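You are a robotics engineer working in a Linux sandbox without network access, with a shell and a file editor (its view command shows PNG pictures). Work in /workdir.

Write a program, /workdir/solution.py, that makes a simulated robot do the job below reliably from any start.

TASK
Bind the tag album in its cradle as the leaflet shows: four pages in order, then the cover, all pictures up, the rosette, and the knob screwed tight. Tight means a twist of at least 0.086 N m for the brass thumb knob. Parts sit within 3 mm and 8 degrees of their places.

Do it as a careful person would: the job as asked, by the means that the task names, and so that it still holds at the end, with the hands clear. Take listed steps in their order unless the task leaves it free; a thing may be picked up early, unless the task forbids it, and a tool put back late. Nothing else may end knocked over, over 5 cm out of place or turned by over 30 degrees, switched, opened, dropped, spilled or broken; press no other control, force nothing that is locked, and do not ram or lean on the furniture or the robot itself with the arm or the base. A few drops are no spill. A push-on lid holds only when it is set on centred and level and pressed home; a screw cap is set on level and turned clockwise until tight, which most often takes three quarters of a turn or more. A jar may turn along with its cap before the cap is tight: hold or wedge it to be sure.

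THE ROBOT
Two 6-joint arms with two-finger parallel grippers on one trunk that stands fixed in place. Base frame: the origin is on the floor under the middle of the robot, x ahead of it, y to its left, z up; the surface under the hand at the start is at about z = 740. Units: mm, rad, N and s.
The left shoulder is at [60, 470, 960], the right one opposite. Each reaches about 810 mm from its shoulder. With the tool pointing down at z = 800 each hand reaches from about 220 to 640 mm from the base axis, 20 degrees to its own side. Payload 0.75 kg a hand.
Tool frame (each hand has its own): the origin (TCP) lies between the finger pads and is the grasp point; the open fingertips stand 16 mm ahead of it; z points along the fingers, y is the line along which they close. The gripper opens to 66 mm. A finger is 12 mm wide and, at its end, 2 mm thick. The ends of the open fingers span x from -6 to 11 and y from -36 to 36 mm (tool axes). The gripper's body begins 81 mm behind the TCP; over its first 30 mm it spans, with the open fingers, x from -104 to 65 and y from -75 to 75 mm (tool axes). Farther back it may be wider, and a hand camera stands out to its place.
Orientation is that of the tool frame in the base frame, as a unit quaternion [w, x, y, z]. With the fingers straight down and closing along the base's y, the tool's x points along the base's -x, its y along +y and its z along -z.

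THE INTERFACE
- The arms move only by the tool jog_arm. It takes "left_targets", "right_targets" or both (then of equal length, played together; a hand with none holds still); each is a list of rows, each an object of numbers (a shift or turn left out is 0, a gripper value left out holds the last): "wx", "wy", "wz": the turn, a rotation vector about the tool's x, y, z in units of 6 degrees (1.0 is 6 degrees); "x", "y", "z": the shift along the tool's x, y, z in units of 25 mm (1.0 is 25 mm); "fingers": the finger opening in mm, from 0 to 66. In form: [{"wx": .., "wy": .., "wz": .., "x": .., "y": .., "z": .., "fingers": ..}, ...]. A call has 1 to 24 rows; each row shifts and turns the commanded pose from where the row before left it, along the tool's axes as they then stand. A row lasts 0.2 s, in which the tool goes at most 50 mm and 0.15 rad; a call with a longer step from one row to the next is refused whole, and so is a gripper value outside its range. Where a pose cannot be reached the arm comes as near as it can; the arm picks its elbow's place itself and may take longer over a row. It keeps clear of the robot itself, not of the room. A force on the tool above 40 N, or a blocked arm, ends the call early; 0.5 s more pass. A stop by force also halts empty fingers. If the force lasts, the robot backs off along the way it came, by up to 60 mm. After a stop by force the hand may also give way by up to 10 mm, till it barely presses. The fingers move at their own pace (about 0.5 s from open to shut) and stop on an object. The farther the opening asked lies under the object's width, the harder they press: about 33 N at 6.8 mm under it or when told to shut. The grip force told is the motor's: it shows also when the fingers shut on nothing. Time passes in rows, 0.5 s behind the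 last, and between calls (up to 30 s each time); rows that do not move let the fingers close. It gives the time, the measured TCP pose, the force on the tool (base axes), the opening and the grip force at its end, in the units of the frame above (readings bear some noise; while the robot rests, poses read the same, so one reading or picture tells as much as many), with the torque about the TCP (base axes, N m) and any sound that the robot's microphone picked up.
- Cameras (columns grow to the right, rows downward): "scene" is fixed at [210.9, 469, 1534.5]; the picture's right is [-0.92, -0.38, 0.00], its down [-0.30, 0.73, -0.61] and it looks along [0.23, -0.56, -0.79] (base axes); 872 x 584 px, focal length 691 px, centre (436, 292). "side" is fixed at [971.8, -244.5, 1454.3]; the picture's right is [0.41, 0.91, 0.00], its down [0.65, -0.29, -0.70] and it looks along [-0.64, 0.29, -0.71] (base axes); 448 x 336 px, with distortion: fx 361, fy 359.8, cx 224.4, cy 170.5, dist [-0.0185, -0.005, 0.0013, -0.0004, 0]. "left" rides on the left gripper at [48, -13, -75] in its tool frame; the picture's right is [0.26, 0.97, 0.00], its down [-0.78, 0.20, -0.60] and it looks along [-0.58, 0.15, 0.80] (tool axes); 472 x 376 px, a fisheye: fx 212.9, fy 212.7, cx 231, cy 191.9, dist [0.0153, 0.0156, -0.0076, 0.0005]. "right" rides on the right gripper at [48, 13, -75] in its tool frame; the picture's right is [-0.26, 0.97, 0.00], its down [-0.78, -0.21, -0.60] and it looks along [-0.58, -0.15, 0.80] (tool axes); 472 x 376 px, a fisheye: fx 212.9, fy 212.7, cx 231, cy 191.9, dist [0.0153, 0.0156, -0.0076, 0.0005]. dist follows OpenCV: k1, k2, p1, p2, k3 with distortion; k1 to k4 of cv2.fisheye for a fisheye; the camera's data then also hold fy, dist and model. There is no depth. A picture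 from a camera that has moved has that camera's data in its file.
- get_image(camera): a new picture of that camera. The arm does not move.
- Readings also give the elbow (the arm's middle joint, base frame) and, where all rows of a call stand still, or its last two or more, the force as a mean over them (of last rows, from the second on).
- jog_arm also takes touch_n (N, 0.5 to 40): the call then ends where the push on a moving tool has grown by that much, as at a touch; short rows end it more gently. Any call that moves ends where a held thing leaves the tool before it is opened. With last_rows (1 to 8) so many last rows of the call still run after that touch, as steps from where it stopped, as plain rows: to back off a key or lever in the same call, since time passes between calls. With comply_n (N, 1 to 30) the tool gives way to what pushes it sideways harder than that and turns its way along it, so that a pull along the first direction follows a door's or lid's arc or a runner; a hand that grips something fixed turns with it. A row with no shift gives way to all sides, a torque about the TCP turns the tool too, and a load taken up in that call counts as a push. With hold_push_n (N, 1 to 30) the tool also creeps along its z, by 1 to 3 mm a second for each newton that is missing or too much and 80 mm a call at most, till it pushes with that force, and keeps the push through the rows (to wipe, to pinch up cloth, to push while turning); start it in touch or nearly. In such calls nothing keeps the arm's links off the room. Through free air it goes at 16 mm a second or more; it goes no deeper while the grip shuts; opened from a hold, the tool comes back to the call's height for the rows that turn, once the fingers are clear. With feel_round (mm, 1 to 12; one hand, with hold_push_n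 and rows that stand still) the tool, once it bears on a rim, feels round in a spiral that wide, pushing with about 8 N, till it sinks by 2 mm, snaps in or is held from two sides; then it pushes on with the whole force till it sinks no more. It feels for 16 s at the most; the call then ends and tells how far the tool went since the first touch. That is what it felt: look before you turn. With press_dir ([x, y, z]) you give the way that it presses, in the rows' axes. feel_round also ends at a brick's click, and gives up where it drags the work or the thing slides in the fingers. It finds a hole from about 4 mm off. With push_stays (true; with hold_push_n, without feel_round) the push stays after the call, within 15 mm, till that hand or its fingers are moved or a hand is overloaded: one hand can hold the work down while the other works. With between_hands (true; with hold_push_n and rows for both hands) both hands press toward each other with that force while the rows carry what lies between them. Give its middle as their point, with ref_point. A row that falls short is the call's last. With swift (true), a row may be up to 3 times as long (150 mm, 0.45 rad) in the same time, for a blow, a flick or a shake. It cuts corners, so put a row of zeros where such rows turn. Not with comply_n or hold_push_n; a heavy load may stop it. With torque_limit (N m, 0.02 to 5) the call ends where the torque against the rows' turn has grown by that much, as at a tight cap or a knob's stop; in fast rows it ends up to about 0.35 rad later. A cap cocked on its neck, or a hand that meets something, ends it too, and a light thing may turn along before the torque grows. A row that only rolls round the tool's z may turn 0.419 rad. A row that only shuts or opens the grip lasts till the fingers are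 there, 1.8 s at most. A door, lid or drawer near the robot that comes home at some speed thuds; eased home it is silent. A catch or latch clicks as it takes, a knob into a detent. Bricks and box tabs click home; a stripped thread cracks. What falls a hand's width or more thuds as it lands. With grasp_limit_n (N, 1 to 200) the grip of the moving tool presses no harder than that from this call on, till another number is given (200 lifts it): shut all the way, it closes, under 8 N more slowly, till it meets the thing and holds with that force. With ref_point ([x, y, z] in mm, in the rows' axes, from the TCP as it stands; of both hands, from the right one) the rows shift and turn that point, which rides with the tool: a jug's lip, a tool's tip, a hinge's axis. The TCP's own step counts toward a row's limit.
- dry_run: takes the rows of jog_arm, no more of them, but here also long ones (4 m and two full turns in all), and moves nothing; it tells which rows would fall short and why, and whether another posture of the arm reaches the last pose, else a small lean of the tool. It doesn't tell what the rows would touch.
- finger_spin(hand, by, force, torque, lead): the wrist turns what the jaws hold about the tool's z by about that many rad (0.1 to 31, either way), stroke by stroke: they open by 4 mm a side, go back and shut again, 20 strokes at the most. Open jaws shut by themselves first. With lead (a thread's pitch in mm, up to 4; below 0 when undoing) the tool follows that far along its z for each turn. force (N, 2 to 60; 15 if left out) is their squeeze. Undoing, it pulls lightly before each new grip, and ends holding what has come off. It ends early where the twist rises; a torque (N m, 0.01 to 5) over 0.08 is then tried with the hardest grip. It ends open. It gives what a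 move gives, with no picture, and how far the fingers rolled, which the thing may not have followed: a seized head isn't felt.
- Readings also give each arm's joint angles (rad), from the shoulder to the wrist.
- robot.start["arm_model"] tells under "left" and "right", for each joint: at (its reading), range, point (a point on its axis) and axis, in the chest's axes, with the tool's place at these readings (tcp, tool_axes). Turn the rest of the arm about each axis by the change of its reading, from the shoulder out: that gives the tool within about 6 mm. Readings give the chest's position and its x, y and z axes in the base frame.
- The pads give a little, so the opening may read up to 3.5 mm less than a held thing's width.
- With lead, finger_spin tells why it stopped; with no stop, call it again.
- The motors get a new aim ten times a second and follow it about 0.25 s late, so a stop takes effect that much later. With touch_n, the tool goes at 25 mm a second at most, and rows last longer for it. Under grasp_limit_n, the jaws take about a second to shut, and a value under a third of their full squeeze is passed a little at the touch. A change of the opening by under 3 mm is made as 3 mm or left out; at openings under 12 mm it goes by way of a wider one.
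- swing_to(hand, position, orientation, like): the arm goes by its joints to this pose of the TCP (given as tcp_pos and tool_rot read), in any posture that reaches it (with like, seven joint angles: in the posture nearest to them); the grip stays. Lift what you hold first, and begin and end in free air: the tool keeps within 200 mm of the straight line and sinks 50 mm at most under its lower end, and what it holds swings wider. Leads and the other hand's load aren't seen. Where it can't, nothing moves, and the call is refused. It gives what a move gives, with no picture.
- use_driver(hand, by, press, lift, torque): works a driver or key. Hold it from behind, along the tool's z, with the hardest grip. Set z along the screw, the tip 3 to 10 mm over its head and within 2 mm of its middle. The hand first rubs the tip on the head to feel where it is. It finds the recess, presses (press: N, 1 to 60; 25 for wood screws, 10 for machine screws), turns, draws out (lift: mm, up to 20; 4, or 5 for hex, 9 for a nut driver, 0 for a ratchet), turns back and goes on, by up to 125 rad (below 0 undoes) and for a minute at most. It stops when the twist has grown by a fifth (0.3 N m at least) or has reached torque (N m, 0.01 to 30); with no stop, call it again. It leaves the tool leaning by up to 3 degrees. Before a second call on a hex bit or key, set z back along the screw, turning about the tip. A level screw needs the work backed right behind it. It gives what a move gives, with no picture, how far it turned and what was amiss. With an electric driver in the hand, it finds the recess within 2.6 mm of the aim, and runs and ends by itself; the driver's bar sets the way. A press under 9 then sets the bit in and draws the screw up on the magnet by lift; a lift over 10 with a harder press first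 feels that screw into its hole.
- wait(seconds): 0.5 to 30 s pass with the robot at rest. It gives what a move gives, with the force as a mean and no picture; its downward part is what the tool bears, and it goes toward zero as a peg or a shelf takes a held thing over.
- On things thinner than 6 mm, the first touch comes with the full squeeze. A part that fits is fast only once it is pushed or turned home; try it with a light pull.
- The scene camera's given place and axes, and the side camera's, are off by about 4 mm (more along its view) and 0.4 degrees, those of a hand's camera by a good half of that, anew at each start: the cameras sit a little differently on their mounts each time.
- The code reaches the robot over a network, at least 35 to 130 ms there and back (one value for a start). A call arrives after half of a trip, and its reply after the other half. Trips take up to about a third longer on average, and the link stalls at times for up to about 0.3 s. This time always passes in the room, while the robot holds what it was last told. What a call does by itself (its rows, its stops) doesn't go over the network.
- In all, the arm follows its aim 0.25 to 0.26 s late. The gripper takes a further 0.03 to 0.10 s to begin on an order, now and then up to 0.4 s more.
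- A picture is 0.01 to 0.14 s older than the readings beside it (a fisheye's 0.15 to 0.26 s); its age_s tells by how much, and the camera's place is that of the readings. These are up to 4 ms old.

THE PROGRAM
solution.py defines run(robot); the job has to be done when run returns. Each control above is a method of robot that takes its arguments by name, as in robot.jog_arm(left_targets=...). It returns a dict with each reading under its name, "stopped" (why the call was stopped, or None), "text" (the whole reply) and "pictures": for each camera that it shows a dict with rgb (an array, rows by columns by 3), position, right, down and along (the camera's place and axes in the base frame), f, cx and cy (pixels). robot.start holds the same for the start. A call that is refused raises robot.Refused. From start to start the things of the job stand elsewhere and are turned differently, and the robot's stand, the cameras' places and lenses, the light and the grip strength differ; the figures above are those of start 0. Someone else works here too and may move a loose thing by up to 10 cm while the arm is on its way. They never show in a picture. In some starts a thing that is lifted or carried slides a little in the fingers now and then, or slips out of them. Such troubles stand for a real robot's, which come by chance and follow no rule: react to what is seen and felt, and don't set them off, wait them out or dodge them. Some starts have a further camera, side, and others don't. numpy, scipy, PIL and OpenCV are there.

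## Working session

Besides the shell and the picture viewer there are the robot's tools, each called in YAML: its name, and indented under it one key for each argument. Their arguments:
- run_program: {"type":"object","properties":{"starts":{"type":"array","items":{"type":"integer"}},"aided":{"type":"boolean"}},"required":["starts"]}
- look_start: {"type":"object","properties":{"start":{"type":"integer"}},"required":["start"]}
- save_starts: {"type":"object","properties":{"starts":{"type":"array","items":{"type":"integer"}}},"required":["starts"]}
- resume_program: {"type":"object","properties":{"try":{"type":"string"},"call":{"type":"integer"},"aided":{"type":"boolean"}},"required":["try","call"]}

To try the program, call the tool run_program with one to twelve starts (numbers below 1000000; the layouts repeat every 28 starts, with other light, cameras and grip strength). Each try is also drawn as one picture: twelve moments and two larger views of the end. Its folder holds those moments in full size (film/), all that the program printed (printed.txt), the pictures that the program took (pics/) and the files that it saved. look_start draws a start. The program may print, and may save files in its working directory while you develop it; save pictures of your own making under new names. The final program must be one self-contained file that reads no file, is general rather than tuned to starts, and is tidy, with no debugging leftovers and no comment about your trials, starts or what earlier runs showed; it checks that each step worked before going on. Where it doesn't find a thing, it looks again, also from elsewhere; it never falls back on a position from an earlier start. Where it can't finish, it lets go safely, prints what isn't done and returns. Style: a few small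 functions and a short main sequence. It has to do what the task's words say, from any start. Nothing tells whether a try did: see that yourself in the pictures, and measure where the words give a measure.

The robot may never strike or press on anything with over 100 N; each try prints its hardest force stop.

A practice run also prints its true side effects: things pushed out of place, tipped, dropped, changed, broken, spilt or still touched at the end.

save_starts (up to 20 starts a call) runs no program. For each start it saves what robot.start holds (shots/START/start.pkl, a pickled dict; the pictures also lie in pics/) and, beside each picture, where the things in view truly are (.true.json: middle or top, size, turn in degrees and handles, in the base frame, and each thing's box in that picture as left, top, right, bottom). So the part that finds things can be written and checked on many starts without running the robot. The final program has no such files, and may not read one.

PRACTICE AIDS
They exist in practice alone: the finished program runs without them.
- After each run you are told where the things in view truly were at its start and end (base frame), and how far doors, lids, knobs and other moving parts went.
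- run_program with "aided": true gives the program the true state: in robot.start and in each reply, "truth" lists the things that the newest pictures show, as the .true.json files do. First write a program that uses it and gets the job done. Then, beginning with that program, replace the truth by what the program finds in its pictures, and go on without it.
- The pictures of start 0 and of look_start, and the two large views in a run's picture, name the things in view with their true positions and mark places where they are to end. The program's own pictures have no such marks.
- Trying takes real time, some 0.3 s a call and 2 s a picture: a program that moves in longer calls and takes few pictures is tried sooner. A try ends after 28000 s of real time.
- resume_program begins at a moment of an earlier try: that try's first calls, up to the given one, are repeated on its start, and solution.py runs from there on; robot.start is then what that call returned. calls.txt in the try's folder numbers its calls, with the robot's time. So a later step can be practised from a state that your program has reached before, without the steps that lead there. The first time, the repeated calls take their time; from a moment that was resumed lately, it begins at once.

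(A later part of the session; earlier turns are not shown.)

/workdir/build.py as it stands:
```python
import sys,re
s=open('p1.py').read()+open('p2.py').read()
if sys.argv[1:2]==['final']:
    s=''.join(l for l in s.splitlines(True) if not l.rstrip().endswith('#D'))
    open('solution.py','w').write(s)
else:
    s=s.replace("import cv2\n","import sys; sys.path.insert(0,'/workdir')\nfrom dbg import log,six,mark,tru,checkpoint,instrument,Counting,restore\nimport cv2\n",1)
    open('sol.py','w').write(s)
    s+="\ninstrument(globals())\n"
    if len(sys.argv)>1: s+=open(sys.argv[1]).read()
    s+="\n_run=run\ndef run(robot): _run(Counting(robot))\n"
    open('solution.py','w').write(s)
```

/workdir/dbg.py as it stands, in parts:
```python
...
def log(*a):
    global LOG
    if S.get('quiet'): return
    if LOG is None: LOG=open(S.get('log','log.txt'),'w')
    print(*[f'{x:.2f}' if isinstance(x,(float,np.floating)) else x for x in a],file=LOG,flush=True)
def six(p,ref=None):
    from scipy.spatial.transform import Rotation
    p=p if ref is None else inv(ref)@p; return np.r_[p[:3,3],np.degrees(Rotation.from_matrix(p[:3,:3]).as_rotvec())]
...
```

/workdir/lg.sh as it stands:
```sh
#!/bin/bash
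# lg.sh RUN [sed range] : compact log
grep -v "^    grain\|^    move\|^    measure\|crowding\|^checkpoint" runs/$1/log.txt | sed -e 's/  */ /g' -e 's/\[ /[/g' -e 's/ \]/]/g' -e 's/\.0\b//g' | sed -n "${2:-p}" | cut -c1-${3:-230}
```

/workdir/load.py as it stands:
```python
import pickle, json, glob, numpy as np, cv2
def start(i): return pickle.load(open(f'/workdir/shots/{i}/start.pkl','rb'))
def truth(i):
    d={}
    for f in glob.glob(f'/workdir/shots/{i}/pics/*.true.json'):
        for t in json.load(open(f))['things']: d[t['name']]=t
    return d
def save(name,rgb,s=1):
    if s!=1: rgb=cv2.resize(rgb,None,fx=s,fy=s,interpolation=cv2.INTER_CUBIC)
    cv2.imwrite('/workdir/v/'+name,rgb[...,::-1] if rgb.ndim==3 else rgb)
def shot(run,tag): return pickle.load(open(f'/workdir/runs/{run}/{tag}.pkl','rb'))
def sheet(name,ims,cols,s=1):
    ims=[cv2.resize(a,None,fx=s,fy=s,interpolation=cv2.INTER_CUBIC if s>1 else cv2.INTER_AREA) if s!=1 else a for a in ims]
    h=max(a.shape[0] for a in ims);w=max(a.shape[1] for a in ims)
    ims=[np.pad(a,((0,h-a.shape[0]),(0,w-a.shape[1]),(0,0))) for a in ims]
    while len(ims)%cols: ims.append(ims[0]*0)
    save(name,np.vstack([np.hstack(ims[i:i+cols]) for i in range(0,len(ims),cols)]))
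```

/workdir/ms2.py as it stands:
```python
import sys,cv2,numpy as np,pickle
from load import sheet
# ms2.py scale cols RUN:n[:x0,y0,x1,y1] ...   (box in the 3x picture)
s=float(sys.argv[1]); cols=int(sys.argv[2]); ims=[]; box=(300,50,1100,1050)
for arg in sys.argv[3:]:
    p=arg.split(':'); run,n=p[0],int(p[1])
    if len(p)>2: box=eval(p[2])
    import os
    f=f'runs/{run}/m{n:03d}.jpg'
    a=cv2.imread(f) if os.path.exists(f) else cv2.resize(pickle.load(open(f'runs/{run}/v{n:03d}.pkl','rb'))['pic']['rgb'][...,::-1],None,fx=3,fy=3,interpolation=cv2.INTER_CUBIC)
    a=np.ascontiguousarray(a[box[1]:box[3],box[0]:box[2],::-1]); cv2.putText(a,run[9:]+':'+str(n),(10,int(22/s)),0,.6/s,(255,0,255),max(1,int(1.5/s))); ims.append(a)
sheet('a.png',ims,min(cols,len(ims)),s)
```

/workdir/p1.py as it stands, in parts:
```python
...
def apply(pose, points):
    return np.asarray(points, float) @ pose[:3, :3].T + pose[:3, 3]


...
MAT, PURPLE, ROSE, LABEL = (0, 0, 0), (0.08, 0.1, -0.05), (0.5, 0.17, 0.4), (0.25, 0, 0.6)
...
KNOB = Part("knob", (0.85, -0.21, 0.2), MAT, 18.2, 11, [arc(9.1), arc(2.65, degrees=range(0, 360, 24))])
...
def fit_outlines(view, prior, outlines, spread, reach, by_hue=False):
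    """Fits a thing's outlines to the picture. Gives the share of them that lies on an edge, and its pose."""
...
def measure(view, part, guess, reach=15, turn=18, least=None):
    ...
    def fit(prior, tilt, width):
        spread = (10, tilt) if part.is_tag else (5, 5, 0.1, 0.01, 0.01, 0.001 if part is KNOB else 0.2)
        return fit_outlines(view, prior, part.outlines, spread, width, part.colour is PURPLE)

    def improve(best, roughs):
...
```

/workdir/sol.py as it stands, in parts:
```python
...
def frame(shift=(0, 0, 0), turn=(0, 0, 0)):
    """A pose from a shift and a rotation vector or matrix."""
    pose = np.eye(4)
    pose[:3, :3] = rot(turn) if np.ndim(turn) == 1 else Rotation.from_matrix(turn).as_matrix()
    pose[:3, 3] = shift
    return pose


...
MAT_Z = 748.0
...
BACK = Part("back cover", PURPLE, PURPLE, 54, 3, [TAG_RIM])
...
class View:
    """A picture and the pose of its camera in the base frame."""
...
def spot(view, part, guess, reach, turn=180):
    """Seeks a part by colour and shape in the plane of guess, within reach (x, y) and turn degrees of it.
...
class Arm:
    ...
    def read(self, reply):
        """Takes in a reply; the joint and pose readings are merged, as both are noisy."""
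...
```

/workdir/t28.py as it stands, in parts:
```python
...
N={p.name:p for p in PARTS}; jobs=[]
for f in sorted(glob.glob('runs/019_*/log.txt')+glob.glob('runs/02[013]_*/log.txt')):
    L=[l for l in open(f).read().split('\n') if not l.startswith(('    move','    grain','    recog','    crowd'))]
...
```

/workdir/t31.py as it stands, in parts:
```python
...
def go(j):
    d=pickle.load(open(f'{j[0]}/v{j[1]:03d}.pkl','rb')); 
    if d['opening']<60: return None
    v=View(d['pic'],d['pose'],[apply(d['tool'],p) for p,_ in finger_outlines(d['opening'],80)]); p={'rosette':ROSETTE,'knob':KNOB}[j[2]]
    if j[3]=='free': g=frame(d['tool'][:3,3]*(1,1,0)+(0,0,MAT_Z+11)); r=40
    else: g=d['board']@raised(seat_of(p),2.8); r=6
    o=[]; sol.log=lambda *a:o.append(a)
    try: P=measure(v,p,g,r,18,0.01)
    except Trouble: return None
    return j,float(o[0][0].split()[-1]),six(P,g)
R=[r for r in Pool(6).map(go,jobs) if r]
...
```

```bash
cd /workdir && cat >> t31.py <<'E'
for j,s,p in R:
    if j[3]=='free' and s<.9 or j[3]=='post' and (j[2]=='rosette' and s<.9 or s<.45): print(j,s,p[:3])
E
python3 - <<'E'
s=open('p1.py').read()
s=s.replace("""        spread = (10, tilt) if part.is_tag else (5, 5, 0.1, 0.01, 0.01, 0.001 if part is KNOB else 0.2)
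        return fit_outlines(view, prior, part.outlines, spread, width, part.colour is PURPLE)
""","""        spread = (10, tilt) if part.is_tag else (5, 5, 2, 0.01, 0.01, 0.001 if part is KNOB else 0.2)
        share, pose = fit_outlines(view, prior, part.outlines, spread, width, part.colour is PURPLE)
        if not part.is_tag:
            eye, place = view.eye(guess), apply(inv(guess), pose[:3, 3])
            pose[:3, 3] = apply(guess, eye + (place - eye) * eye[2] / (eye[2] - place[2]))
        return share, pose
""")
open('p1.py','w').write(s)
E
python3 build.py; python3 t31.py | cut -c1-150
```

```text
rosette free 62 [0.38 0.4  0.4  0.4  0.4  0.41 0.41 0.41 0.44 0.44 0.47 0.47 0.49 0.99] [1. 1. 1. 1. 1. 1. 1. 1.]
rosette post 56 [0.32 0.32 0.34 0.35 0.38 0.38 0.41 0.43 0.44 0.5  0.93 0.94 0.94 0.94] [0.96 0.96 0.96 0.97 0.97 0.99 1.   1.  ]
rosette falsepost 29 [0.38 0.38 0.38 0.4  0.4  0.41 0.41 0.41 0.41 0.41 0.43 0.43 0.43 0.43] [0.47 0.49 0.49 0.49 0.49 0.49 0.51 0.51]
knob free 48 [0.38 0.56 0.84 0.89 0.91 0.96 0.98 0.98 0.98 1.   1.   1.   1.   1.  ] [1. 1. 1. 1. 1. 1. 1. 1.]
knob post 88 [0.38 0.38 0.4  0.4  0.42 0.44 0.44 0.44 0.44 0.44 0.49 0.49 0.49 0.49] [0.82 0.82 0.82 0.82 0.84 0.87 0.87 0.87]
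knob falsepost 85 [0.27 0.27 0.31 0.31 0.31 0.31 0.31 0.33 0.33 0.33 0.33 0.33 0.33 0.33] [0.44 0.44 0.44 0.44 0.44 0.44 0.47 0.51]
('runs/023_start3', 64, 'knob', 'post', 0.4) 0.44 [-0.56  0.72  0.  ]
('runs/023_start5', 61, 'knob', 'free', 0.87) 0.89 [-19.72  -0.67   0.  ]
('runs/023_start9', 65, 'rosette', 'free', 0.32) 0.47 [ 1.4  -0.91  0.  ]
('runs/023_start9', 68, 'rosette', 'free', 0.43) 0.41 [-3.91 -0.23  0.  ]
('runs/023_start9', 70, 'rosette', 'free', 0.38) 0.4 [-0.5  -2.53  0.  ]
('runs/023_start9', 71, 'rosette', 'free', 0.43) 0.44 [-2.17 -1.81  0.  ]
('runs/023_start9', 72, 'rosette', 'free', 0.4) 0.44 [ 2.99 -1.    0.  ]
('runs/023_start9', 73, 'rosette', 'free', 0.34) 0.4 [1.79 0.77 0.  ]
('runs/023_start9', 76, 'rosette', 'free', 0.41) 0.4 [-2.2   1.92  0.  ]
('runs/023_start9', 78, 'rosette', 'free', 0.35) 0.41 [-2.25 -0.37  0.  ]
('runs/023_start9', 79, 'rosette', 'free', 0.41) 0.41 [0.56 2.   0.  ]
('runs/023_start9', 80, 'rosette', 'free', 0.41) 0.49 [ 2.78 -0.96  0.  ]
('runs/026_start1', 72, 'knob', 'post', 0.42) 0.42 [ 0.48 -0.73 -0.  ]
('runs/026_start10', 62, 'knob', 'post', 0.42) 0.38 [-0.57  0.64  0.  ]
('runs/026_start13', 57, 'rosette', 'post', 0.38) 0.38 [-1.44  7.28 -0.  ]
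('runs/026_start13', 58, 'rosette', 'post', 0.44) 0.32 [ 2.2  -3.94 -0.  ]
('runs/026_start13', 63, 'rosette', 'free', 0.44) 0.4 [2.08 0.96 0.  ]
('runs/026_start13', 64, 'rosette', 'post', 0.35) 0.32 [-0.64  4.92  0.  ]
('runs/026_start13', 65, 'rosette', 'post', 0.44) 0.41 [ 3.18 -2.38  0.  ]
('runs/026_start13', 70, 'rosette', 'free', 0.35) 0.38 [1.04 1.71 0.  ]
('runs/026_start13', 71, 'rosette', 'post', 0.49) 0.5 [1.02 2.72 0.  ]
('runs/026_start13', 72, 'rosette', 'post', 0.41) 0.44 [-2.92  3.34  0.  ]
('runs/026_start13', 91, 'knob', 'post', 0.4) 0.4 [-0.17  0.77 -0.  ]
('runs/026_start13', 98, 'knob', 'post', 0.49) 0.44 [0.27 0.12 0.  ]
('runs/026_start17', 53, 'rosette', 'post', 0.37) 0.43 [-1.02 -5.67  0.  ]
('runs/026_start17', 54, 'rosette', 'post', 0.38) 0.35 [-0.67 -0.63  0.  ]
('runs/026_start17', 73, 'rosette', 'post', 0.37) 0.34 [-1.83  9.01 -0.  ]
('runs/026_start17', 74, 'rosette', 'post', 0.44) 0.38 [-4.3  -5.64  0.  ]
('runs/026_start17', 77, 'rosette', 'free', 1.0) 0.47 [-1.9  -0.73  0.  ]
('runs/026_start3', 64, 'knob', 'post', 0.44) 0.44 [-0.04  2.93  0.  ]
('runs/026_start30', 62, 'knob', 'post', 0.38) 0.4 [4.97 0.7  0.  ]
('runs/026_start30', 63, 'knob', 'post', 0.38) 0.38 [0.05 1.12 0.  ]
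('runs/026_start30', 65, 'knob', 'free', 0.38) 0.38 [-4.23  2.14  0.  ]
('runs/026_start30', 66, 'knob', 'free', 0.29) 0.56 [3.38 0.12 0.  ]
('runs/026_start30', 69, 'knob', 'free', 0.8) 0.84 [40.82  7.46  0.  ]
('runs/026_start34', 68, 'knob', 'post', 0.49) 0.44 [0.09 1.79 0.  ]
('runs/026_start34', 74, 'knob', 'post', 0.58) 0.44 [ 1.16 -0.04  0.  ]
```

```bash
cd /workdir && ./lg.sh 026_start17 | sed -n '/===== rosette/,/===== knob/p' | cut -c1-170; grep -n "measure knob\|TROUBLE\|find knob" runs/026_start30/log.txt | cut -c1-140 | head -24;  python3 ms2.py 0.55 3 026_start30:65 026_start30:66 026_start10:62 026_start13:91 026_start3:64 026_start17:77
```

```text
===== rosette 417.00
 find rosette scene 0.60 [-138. 221. 12. 0. 0. 0.]
TROUBLE the mat's grain is not in view
 crossing [-1.9 57.9 26.8]
 on post [-1.9 13.9 -3.]
 T ('e washer', [322, -51, 759], -91, 0)
 find rosette side 0.48 [4. -82. 12. 0. 0. 0.]
 find rosette left 0.88 [-67. -11. 12. 0. 0. 0.]
 crossing [-99.7 -59.6 11.8]
 sink | [0.8 1.3 7.] [0.4 -0.3 4.2] [0.2 -0.1 -0.2] lag 0
 grip 24.20 16.10 [0.2 -1.7 0.2] depth -4.66
TROUBLE the mat's grain is not in view
 sink | [-1. 3.5 9.9] [-0.5 -0.6 8.4] [-0.8 -0.7 4.5] [0.5 -1.8 2.6] [-0.4 -0.4 0.5] lag 5.14
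 find front cover left 0.35 [32. 42. 27.8 0. 0. -3.]
 find front cover right 0.73 [-38. 20. 27.8 0. 0. -3.]
 levelled [-1.3 -2. -15.6 5.6 -2.1 1.7]
left offsets [13.3 -43.4 89.8 13.9 -159.2 144.4] board [46.6 -2. -0. -0. 0. -2.]
 sink | [-0.4 -2.6 17.4] [0.3 -0. 13.5] [-0.7 0.8 8.8] [-0.6 -0.2 4.9] [-0.6 0.2 0.9] lag 0.05
 find front cover left 0.47 [44.2 -12.9 27.8 0. 0. 0.]
 find front cover right 0.63 [3.2 6. 27.8 0. 0. 0.]
 levelled [-5.4 -6.2 1.7 0. 1.5 -0.]
left offsets [-11.3 -23.8 51.9 -59.9 -76.9 224.8] board [48.6 -2.9 -0. -0. 0. -2.2]
 levelled [1.6 0.8 0.1 -0. -0.3 -0.]
right offsets [40.8 1.8 7.5 55.3 84.1 -113.9] board [-12.5 9.5 -0. -0. -0. -1.1]
 crossing [1.8 49.8 25.7]
 on post [1.8 5.8 -4.1]
 T ('e washer', [322, -50, 759], -71, 0)
 find rosette left 0.89 [-53. -35. 12. 0. 0. -0.]
 crossing [-100.1 -59.5 11.9]
 sink | [-4.8 8.7 13.1] [-1.3 5.3 10.9] [-0.1 2.4 8.5] [-1.1 1.9 -0.2] lag 0
 grip 24.20 15.70 [-1.1 2.5 -0.8] depth -5.57
 mouth [-20.5 10.5 75.4] [-1. 0.1 13.2]
 sink | [0. 1.1 10.3] [0.8 0.6 8.2] [1.3 -0.9 7.8] [2. -1.3 7.3] [-1. 0.8 0.2] lag 0
 mouth [0.6 5.8 46.1] [-0. 1.2 0.2]
 centred 5 [-0.7 0.2 1.9]
 sink [0.8 -2.3 9.2] [0.2 -0.7 7.4] [0.1 -0.6 7.2] [0.3 -0.3 7.] lag 7.06
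 mouth [2.2 0.4 41.7] [-1.7 0.9 4.9]
 MISSED
 mouth [-0.2 1. 62.1] [0.6 0.6 3.]
 sink [0.2 -0.7 9.9] [1. -1.3 10.7] [1.1 -1.4 9.1] [0.3 -0.8 8.1] [0.1 -0.4 6.5] [0.4 -0.3 6.3] | [-0. 0.1 2.] [-0.2 -0.3 2.] [-0.4 0.2 -0.9] lag 1.11
 mouth [0.4 0.2 44.3] [0.5 -0.3 1.9]
 centred 0 [0.3 -0.3 2.8]
 sink [-0.6 0.1 6.2] [-0.8 0.5 5.7] [-0.2 -0.1 5.6] [-0.3 0.6 1.8] [-0.3 0.1 1.1] [-0.2 0.1 -0.6] lag 2.06
 mouth [1.1 -0.4 34.3] [0.6 -0.3 -2.1]
 crossing [-0. 43.6 30.]
 on post [-0. -0.4 0.2]
 T ('e washer', [424, 51, 777], -91, 1)
===== knob 647.60
289:  find knob scene 0.43 [ 80. 223.  12.   0.   0.   0.]
290:  find knob side 0.53 [-64. -31.  12.   0.   0.   0.]
292:  find knob left 0.83 [-57. -32.  12.   0.   0.   0.]
295:    measure knob v59 first 1.00 best 1.00 [ 0.4 -3.1 -0.  -0.  -0.   0. ]
298:    measure knob v60 first 0.98 best 0.98 [-0.5  0.  -0.  -0.   0.   0. ]
304:    measure knob v61 first 1.00 best 1.00 [ 0.1  0.  -0.  -0.  -0.   0. ]
307:TROUBLE the fingers missed the knob
311:    measure knob v62 first 0.38 best 0.38 [ 1.4  0.7  0.   0.   0.  -0. ]
314:    measure knob v63 first 0.38 best 0.38 [-0.9 -0.1  0.  -0.   0.  -0. ]
323:TROUBLE the fingers missed the knob
327:    measure knob v65 first 0.38 best 0.38 [ 0.8 -1.   0.   0.   0.  -0. ]
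330:    measure knob v66 first 0.29 best 0.29 [-2.4  0.1 -0.  -0.  -0.  -0. ]
332:  find knob left 0.83 [-57. -32.  12.   0.   0.   0.]
335:    measure knob v68 first 1.00 best 1.00 [ 0.2 -1.7 -0.  -0.  -0.   0. ]
338:    measure knob v69 first 0.80 best 0.80 [-0.2  0.  -0.   0.   0.   0. ]
344:    measure knob v70 first 0.73 best 0.73 [-0.2 -0.1  0.  -0.  -0.  -0. ]
348:    measure knob v71 first 0.77 best 0.77 [-1.   0.5 -0.  -0.   0.   0. ]
351:    measure knob v72 first 0.57 best 0.57 [-0.6 -0.  -0.  -0.   0.   0. ]
356:    measure knob v73 first 0.83 best 0.83 [ 0.1  0.1 -0.  -0.   0.   0. ]
361:    measure knob v74 first 0.73 best 0.77 [ 0.3  0.1 -0.  -0.1  0.1  0. ]
366:    measure knob v75 first 0.73 best 0.73 [ 0.6  0.3  0.   0.   0.  -0. ]
369:    measure knob v76 first 0.76 best 0.80 [ 0.5  0.2  0.   0.  -0.  -0. ]
424:TROUBLE the knob does not withstand the twist
428:    measure knob v80 first 0.82 best 0.82 [ 1.8 -1.1 -0.  -0.  -0.   0. ]
```

View /workdir/v/a.png

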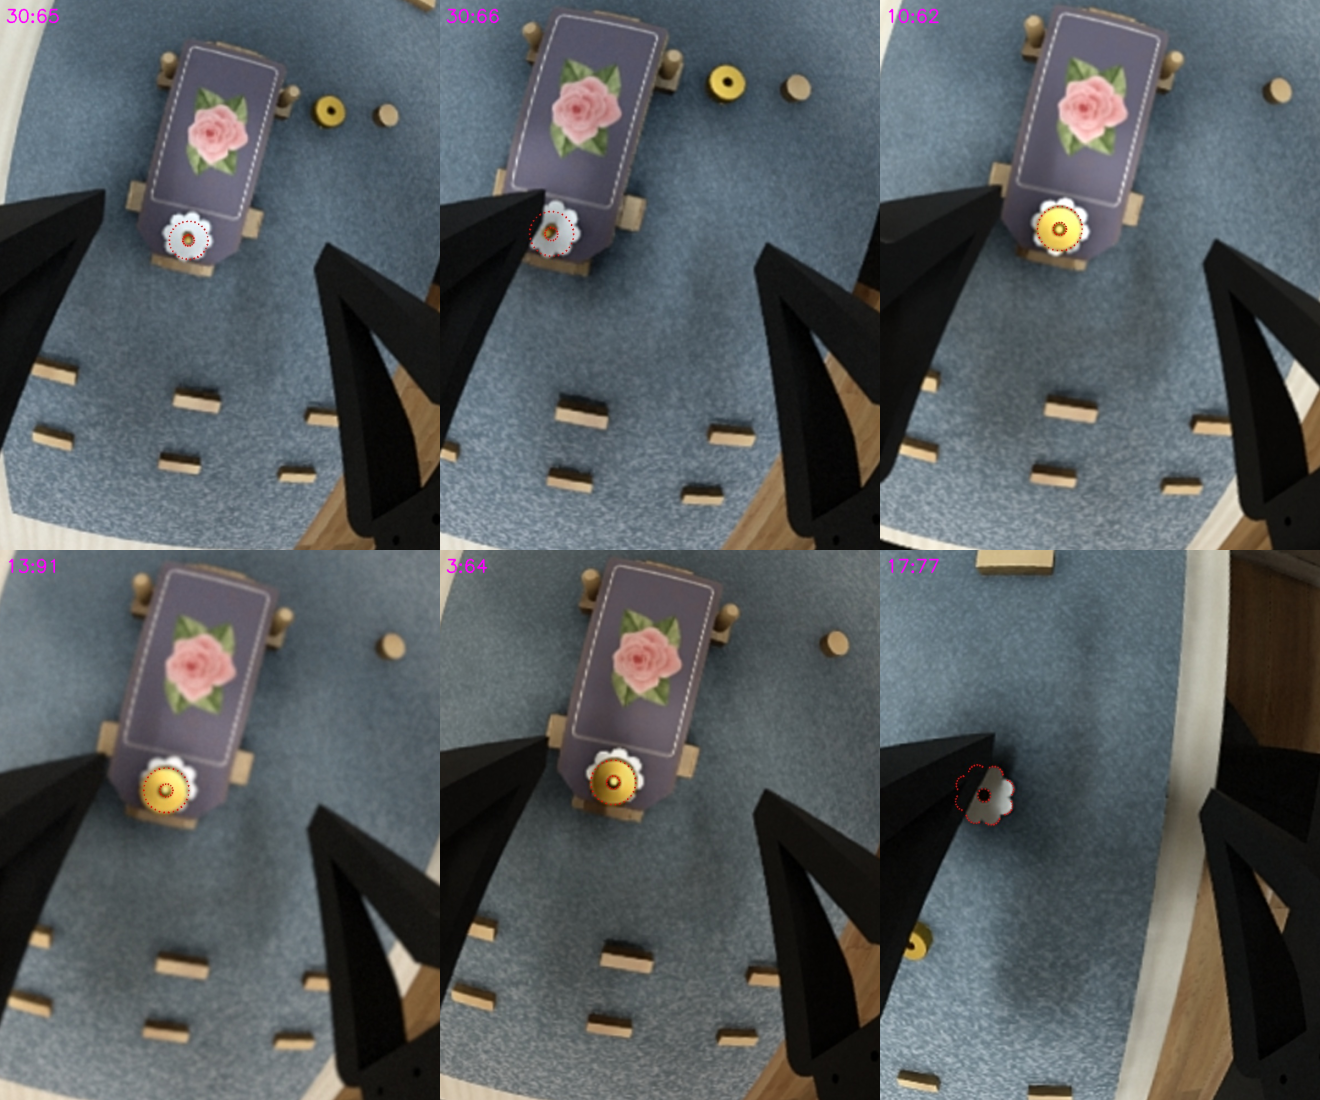

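```bash
cd /workdir && ls runs/026_start9/pics | head -12; cat runs/026_start9/pics/000_side.json | head -30 | tr -d '\n ' | cut -c1-600; echo; cat load.py; cat > t32.py <<'E'
import re,glob,pickle,dbg,time,sys,json,os
from multiprocessing import Pool
dbg.S['quiet']=1
import sol
from sol import *
cv2.setNumThreads(1)
def pic(f):
    d=json.load(open(f[:-4]+'.json')); d['rgb']=cv2.imread(f)[...,::-1].copy(); return d
jobs=[]
for r in sorted(glob.glob('runs/02[136]_*')+glob.glob('runs/019_*')):
    if not os.path.exists(r+'/log.txt'): continue
    n=len(re.findall('find back cover s',open(r+'/log.txt').read()))
    fs=sorted(f for f in glob.glob(r+'/pics/*_s*.png') if '/000_' not in f)
    jobs+=fs[:n+2]
def go(f):
    v=View(pic(f)); g=frame((490,-40,MAT_Z+15))
    s,P=spot(v,BACK,g,(120,160),18)
    o=[]; sol.log=lambda *a:o.append(a)
    sh,Q=fit_outlines(v,P,BACK.outlines,(8,8,0.1,0.001,0.001,0.2),6,True)
    return f,s,six(P),sh,six(Q)
for f,s,P,sh,Q in Pool(6).map(go,jobs):
    if s>0.45: print(f[5:].replace('/pics',''),round(s,2),P[[0,1,5]],round(sh,2),Q[[0,1,5]])
E
python3 t32.py > /tmp/o.txt; wc -l /tmp/o.txt; awk 'NR%2==0' /tmp/o.txt | head -70
```

```text
000_left.json
000_left.png
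000_right.json
000_right.png
000_scene.json
000_scene.png
000_side.json
000_side.png
004_scene.json
004_scene.png
007_right.json
007_right.png
{"position":[211.8,-206.8,1705.6],"right":[0.4896,-0.8719,0.0],"down":[-0.8502,-0.4774,-0.2222],"along":[0.1937,0.1088,-0.975],"f":337.8,"cx":224.4,"cy":170.5,"fy":336.7,"dist":[-0.0185,-0.005,0.0013,-0.0004,0],"model":"radial","age_s":0.027}

import pickle, json, glob, numpy as np, cv2
def start(i): return pickle.load(open(f'/workdir/shots/{i}/start.pkl','rb'))
def truth(i):
    d={}
    for f in glob.glob(f'/workdir/shots/{i}/pics/*.true.json'):
        for t in json.load(open(f))['things']: d[t['name']]=t
    return d
def save(name,rgb,s=1):
    if s!=1: rgb=cv2.resize(rgb,None,fx=s,fy=s,interpolation=cv2.INTER_CUBIC)
    cv2.imwrite('/workdir/v/'+name,rgb[...,::-1] if rgb.ndim==3 else rgb)
def shot(run,tag): return pickle.load(open(f'/workdir/runs/{run}/{tag}.pkl','rb'))
def sheet(name,ims,cols,s=1):
    ims=[cv2.resize(a,None,fx=s,fy=s,interpolation=cv2.INTER_CUBIC if s>1 else cv2.INTER_AREA) if s!=1 else a for a in ims]
    h=max(a.shape[0] for a in ims);w=max(a.shape[1] for a in ims)
    ims=[np.pad(a,((0,h-a.shape[0]),(0,w-a.shape[1]),(0,0))) for a in ims]
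    while len(ims)%cols: ims.append(ims[0]*0)
    save(name,np.vstack([np.hstack(ims[i:i+cols]) for i in range(0,len(ims),cols)]))
102 /tmp/o.txt
019_start10/001_scene.png 0.81 [454.  46.   0.] 0.91 [453.1  46.8   0.4]
019_start11/036_scene.png 0.47 [570. -22.   3.] 0.38 [567.5 -25.8   0.5]
019_start11/044_scene.png 0.51 [508. -22.   3.] 0.29 [511.  -26.4  11.5]
019_start17/023_scene.png 0.69 [446.  42.   0.] 0.61 [445.8  43.3   0.4]
019_start5/001_scene.png 0.84 [ 544. -106.    0.] 0.92 [ 544.5 -106.7   -0.1]
021_start1/079_side.png 0.78 [440.  24.   0.] 0.96 [439.4  24.1  -1. ]
021_start14/004_scene.png 0.82 [542.  36.   0.] 0.95 [541.   36.    0.1]
021_start14/069_scene.png 0.82 [420.  30.  -6.] 0.97 [419.2  30.   -5. ]
021_start17/023_scene.png 0.72 [446.  42.   0.] 0.66 [445.8  43.3   0.4]
021_start2/049_scene.png 0.73 [438.  26.  -3.] 0.64 [437.9  24.7  -2. ]
021_start4/004_scene.png 0.81 [560. -14.   0.] 0.89 [558.9 -14.3   0.6]
021_start4/075_scene.png 0.81 [438.  30.  -3.] 0.93 [438.1  28.1  -4.1]
021_start7/005_side.png 0.77 [444. -20.   0.] 0.91 [443.5 -22.7  -0.3]
021_start7/084_scene.png 0.73 [402.  40.  -3.] 0.65 [402.5  37.8  -2.3]
023_start1/004_scene.png 0.82 [ 490. -118.    0.] 0.92 [ 489.1 -118.8    0. ]
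023_start1/079_scene.png 0.82 [438.  10.   0.] 0.95 [437.6   9.5  -0.8]
023_start12/004_scene.png 0.7 [492. -22.   0.] 0.74 [492.3 -22.8  -0. ]
023_start12/067_side.png 0.78 [422.  22.  -3.] 0.92 [421.   20.5  -2.1]
023_start13/041_side.png 0.79 [442.  22.   0.] 0.9 [442.1  22.3   0.2]
023_start16/050_scene.png 0.82 [434.  18.  -6.] 0.69 [433.1  18.6  -5.2]
023_start17/004_scene.png 0.69 [446.  44.   3.] 0.59 [445.9  43.5   0.5]
023_start17/058_scene.png 0.69 [428.  18.   0.] 0.59 [427.7  18.9  -0.3]
023_start19/004_scene.png 0.83 [542. -68.   0.] 0.9 [541.1 -67.8  -0.1]
023_start19/072_scene.png 0.83 [430.  16.  -3.] 0.91 [429.6  15.   -3.5]
023_start3/043_scene.png 0.82 [440.  16.  -3.] 0.93 [440.3  14.1  -1.6]
023_start5/004_scene.png 0.84 [ 544. -106.    0.] 0.91 [ 544.5 -106.7   -0.1]
023_start5/074_scene.png 0.83 [442.  24.   0.] 0.94 [442.6  24.9  -1.9]
023_start6/055_scene.png 0.82 [440.  16.   0.] 0.75 [440.4  17.8  -0.8]
023_start6/131_scene.png 0.47 [492. -64.   9.] 0.38 [489.6 -59.4  -0.9]
023_start8/080_side.png 0.74 [444.  10.   0.] 0.97 [444.    9.4  -0.6]
023_start9/004_scene.png 0.84 [498. -68.   0.] 0.91 [498.1 -69.9   0.4]
023_start9/067_scene.png 0.83 [436.  14.   0.] 0.92 [437.2  13.3  -1.4]
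026_start1/052_scene.png 0.82 [442.   6.   0.] 0.95 [441.3   7.1  -0.9]
026_start10/005_side.png 0.79 [444.  34.   0.] 0.92 [444.7  31.6  -0.6]
026_start13/041_side.png 0.8 [440.  24.   0.] 0.9 [440.4  23.9   0.2]
026_start17/039_scene.png 0.6 [426.  16.   0.] 0.63 [425.2  16.5  -0.3]
026_start17/059_scene.png 0.75 [426.  16.   0.] 0.72 [425.2  16.2  -0.3]
026_start19/004_scene.png 0.83 [542. -68.   0.] 0.91 [541.1 -67.8  -0.1]
026_start19/071_scene.png 0.83 [424.  18.  -3.] 0.94 [424.4  18.   -4.1]
026_start3/043_scene.png 0.82 [436.  18.   0.] 0.95 [435.5  16.9  -1.4]
026_start3/123_scene.png 0.46 [518. -74.  18.] 0.2 [513.2 -67.6  11.8]
026_start30/048_scene.png 0.78 [436.   4.   0.] 0.68 [436.4   1.7  -1.4]
026_start30/122_scene.png 0.45 [ 544. -142.    6.] 0.37 [ 544.9 -146.3    4.5]
026_start32/050_scene.png 0.81 [418.  14.  -6.] 0.62 [418.1  14.5  -4.7]
026_start33/004_scene.png 0.83 [ 546. -120.    0.] 0.92 [ 546.  -119.8    0.1]
026_start33/074_scene.png 0.82 [442.  10.   0.] 0.95 [442.   10.2  -1.3]
026_start34/004_scene.png 0.82 [ 494. -110.    0.] 0.81 [ 493.9 -110.2    0.4]
026_start34/075_scene.png 0.81 [434.  26.   0.] 0.87 [434.   25.6  -0.5]
026_start35/039_scene.png 0.82 [418.  14.   0.] 0.92 [418.4  14.3   0. ]
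026_start9/004_scene.png 0.84 [498. -68.   0.] 0.91 [498.1 -69.9   0.4]
026_start9/067_scene.png 0.84 [446.   8.   0.] 0.89 [446.4   7.3  -0.4]
```

```bash
cd /workdir && sed -i 's/    return j,float(o\[0\]\[0\].split()\[-1\]),six(P,g)/    return j,float(o[0][0].split()[-1]),six(P,g),spot(v,p,P,2)[0]/; s/^for j,s,p in R:/for j,s,p,c in []:/' t31.py && cat >> t31.py <<'E'
print()
for n in('rosette','knob'):
    for k in('free','post','falsepost'):
        s=np.array(sorted(r[3] for r in R if r[0][2:4]==(n,k))); print('colour',n,k,len(s),s[:14],s[-8:])
E
python3 t31.py | tail -6; sed -i 's/part.colour is PURPLE)/part.colour is PURPLE or part is KNOB)/' sol.py; python3 t31.py | grep -v rosette; python3 build.py
```

```text
colour rosette free 62 [0.16 0.18 0.18 0.19 0.2  0.21 0.23 0.24 0.25 0.25 0.3  0.31 0.37 0.61] [0.88 0.89 0.89 0.89 0.89 0.9  0.91 0.91]
colour rosette post 56 [0.04 0.04 0.05 0.08 0.09 0.15 0.15 0.17 0.19 0.2  0.27 0.28 0.38 0.45] [0.66 0.66 0.66 0.67 0.67 0.67 0.67 0.68]
colour rosette falsepost 29 [0.02 0.05 0.05 0.08 0.09 0.09 0.09 0.12 0.13 0.13 0.14 0.14 0.14 0.14] [0.17 0.17 0.17 0.17 0.17 0.18 0.18 0.18]
colour knob free 48 [0.04 0.18 0.38 0.39 0.47 0.49 0.51 0.51 0.59 0.61 0.62 0.65 0.69 0.7 ] [0.89 0.9  0.9  0.9  0.9  0.9  0.91 0.92]
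colour knob post 88 [0.29 0.31 0.36 0.42 0.43 0.43 0.44 0.45 0.46 0.48 0.48 0.48 0.48 0.5 ] [0.69 0.69 0.69 0.69 0.69 0.69 0.69 0.7 ]
colour knob falsepost 85 [0.04 0.04 0.04 0.04 0.05 0.05 0.05 0.05 0.07 0.08 0.09 0.09 0.1  0.1 ] [0.36 0.36 0.36 0.36 0.36 0.37 0.37 0.38]
knob free 48 [0.33 0.4  0.58 0.58 0.6  0.62 0.64 0.64 0.67 0.67 0.71 0.73 0.73 0.73] [1. 1. 1. 1. 1. 1. 1. 1.]
knob post 88 [0.4  0.4  0.47 0.5  0.58 0.58 0.6  0.6  0.62 0.62 0.62 0.62 0.62 0.62] [0.91 0.91 0.91 0.91 0.91 0.91 0.96 1.  ]
knob falsepost 85 [0.18 0.2  0.27 0.27 0.29 0.29 0.29 0.29 0.29 0.29 0.31 0.31 0.31 0.31] [0.4  0.4  0.42 0.42 0.44 0.44 0.44 0.44]

colour knob free 48 [0.23 0.23 0.38 0.39 0.47 0.49 0.51 0.51 0.59 0.61 0.62 0.65 0.68 0.71] [0.89 0.89 0.9  0.9  0.9  0.9  0.91 0.92]
colour knob post 88 [0.29 0.31 0.36 0.43 0.43 0.43 0.44 0.45 0.46 0.47 0.48 0.48 0.48 0.5 ] [0.69 0.69 0.69 0.69 0.69 0.69 0.69 0.7 ]
colour knob falsepost 85 [0.02 0.02 0.03 0.03 0.03 0.03 0.03 0.04 0.04 0.04 0.04 0.04 0.04 0.05] [0.36 0.36 0.36 0.37 0.37 0.37 0.38 0.39]
```

```bash
cd /workdir && cat > t33.py <<'E'
import re,glob,sys,collections,numpy as np
D=collections.defaultdict(list)
for f in sorted(glob.glob(sys.argv[1]+'/log.txt')):
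    L=[l for l in open(f).read().split('\n') if not l.startswith(('    move','    grain','    recog','    crowd','    measure'))]
    for a,b in zip(L,L[1:]):
        if a.startswith('    sink'):
            t=re.findall(r'\[([^\]]*)\]',a)
            if not t: continue
            z=float(t[-1].split()[2]); lag=float(a.split()[-1]); k=b.split()[0] if b else ''
            if k=='mouth': k+='hi' if float(re.findall(r'\[([^\]]*)\]',b)[0].split()[2])>42 and 'centred' not in prev else 'lo'
            D[k].append((z,lag,f[5:-8],re.sub(' +',' ',a)))
        prev=a
for k,v in D.items():
    print(k,len(v),'stopped high',sum(z>2 for z,*_ in v),'lag pct',np.percentile([x[1] for x in v],[50,90,99]).round(1))
    if k in('grip','arrived','slid','mouthhi'):
        for z,lag,f,a in v:
            if z>2: print('    ',f,a[:200])
E
python3 t33.py 'runs/02[36]_*'; grep -c MISSED runs/026_*/log.txt | tr '\n' ' '; grep -c wiggled runs/026_*/log.txt | tr '\n' ' '
```

```text
slid 43 stopped high 0 lag pct [1.2 2.2 3.1]
grip 167 stopped high 6 lag pct [ 0.2  1.7 20.8]
     023_start13  sink [ 1.3 -5.9 31.5] [ 1.3 -5.9 31.5] [ 1.3 -5.9 31.4] [ 1.3 -5.9 31.4] [ 1.3 -5.8 31.4] [ 1.3 -5.8 31.4] | [ 1.3 -5.8 31.3] [ 1.2 -5.8 31.3] [ 1.2 -5.8 31.3] [ 1.2 -5.8 31.3] lag 10.48
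     023_start13  sink [ 0.8 18.2 60.6] [ 0.7 18.1 60.5] [ 0.7 18. 60.5] [ 0.6 18. 60.5] [ 0.6 18. 60.5] [ 0.6 18.1 60.4] [ 0.5 17.9 60.4] [ 0.5 17.9 60.4] [ 0.5 17.9 60.6] [ 0.5 17.8 60.6] lag 39.58
     023_start13  sink | [-14.6 8.2 17.9] [-9.7 4.5 15.2] [-8.2 3.1 13.8] [-7. 2. 13.9] [-5. -0.2 14.4] lag 10.44
     023_start17  sink [-1.6 13.3 33.6] [ -9.3 -38.1 83.7] lag 60.32
     026_start17  sink | [-1.5 0.1 14.2] [-1.5 0.4 11.7] [ 0.7 -0.8 8.2] [ 0.1 -0.1 5.2] [ 0.8 -0.2 5. ] [ 1.3 -0.7 4.7] [ 0.5 -1.3 4.4] lag 11.11
     026_start30  sink [ 1.9 -2.8 17.9] | [ 0.7 -0.4 14.7] [ 0.9 -0.9 14.5] [ 0.1 -1.5 13.3] [-0.1 -2.1 12.4] lag 8.25
mouthhi 158 stopped high 0 lag pct [0.1 2.3 4.1]
mouthlo 166 stopped high 4 lag pct [1.6 4.  7.6]
seated 115 stopped high 6 lag pct [1.1 4.8 5.9]
wiggled 22 stopped high 11 lag pct [7.  8.2 8.5]
arrived 71 stopped high 0 lag pct [0.5 2.2 3. ]
TROUBLE 2 stopped high 1 lag pct [ 6.  10.7 11.8]
find 2 stopped high 0 lag pct [2.6 4.6 5.1]
runs/026_start1/log.txt:0 runs/026_start10/log.txt:0 runs/026_start13/log.txt:1 runs/026_start17/log.txt:1 runs/026_start19/log.txt:0 runs/026_start3/log.txt:0 runs/026_start30/log.txt:0 runs/026_start32/log.txt:0 runs/026_start33/log.txt:0 runs/026_start34/log.txt:0 runs/026_start35/log.txt:0 runs/026_start9/log.txt:0 runs/026_start1/log.txt:1 runs/026_start10/log.txt:1 runs/026_start13/log.txt:2 runs/026_start17/log.txt:1 runs/026_start19/log.txt:3 runs/026_start3/log.txt:0 runs/026_start30/log.txt:0 runs/026_start32/log.txt:1 runs/026_start33/log.txt:0 runs/026_start34/log.txt:0 runs/026_start35/log.txt:0 runs/026_start9/log.txt:3 
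```

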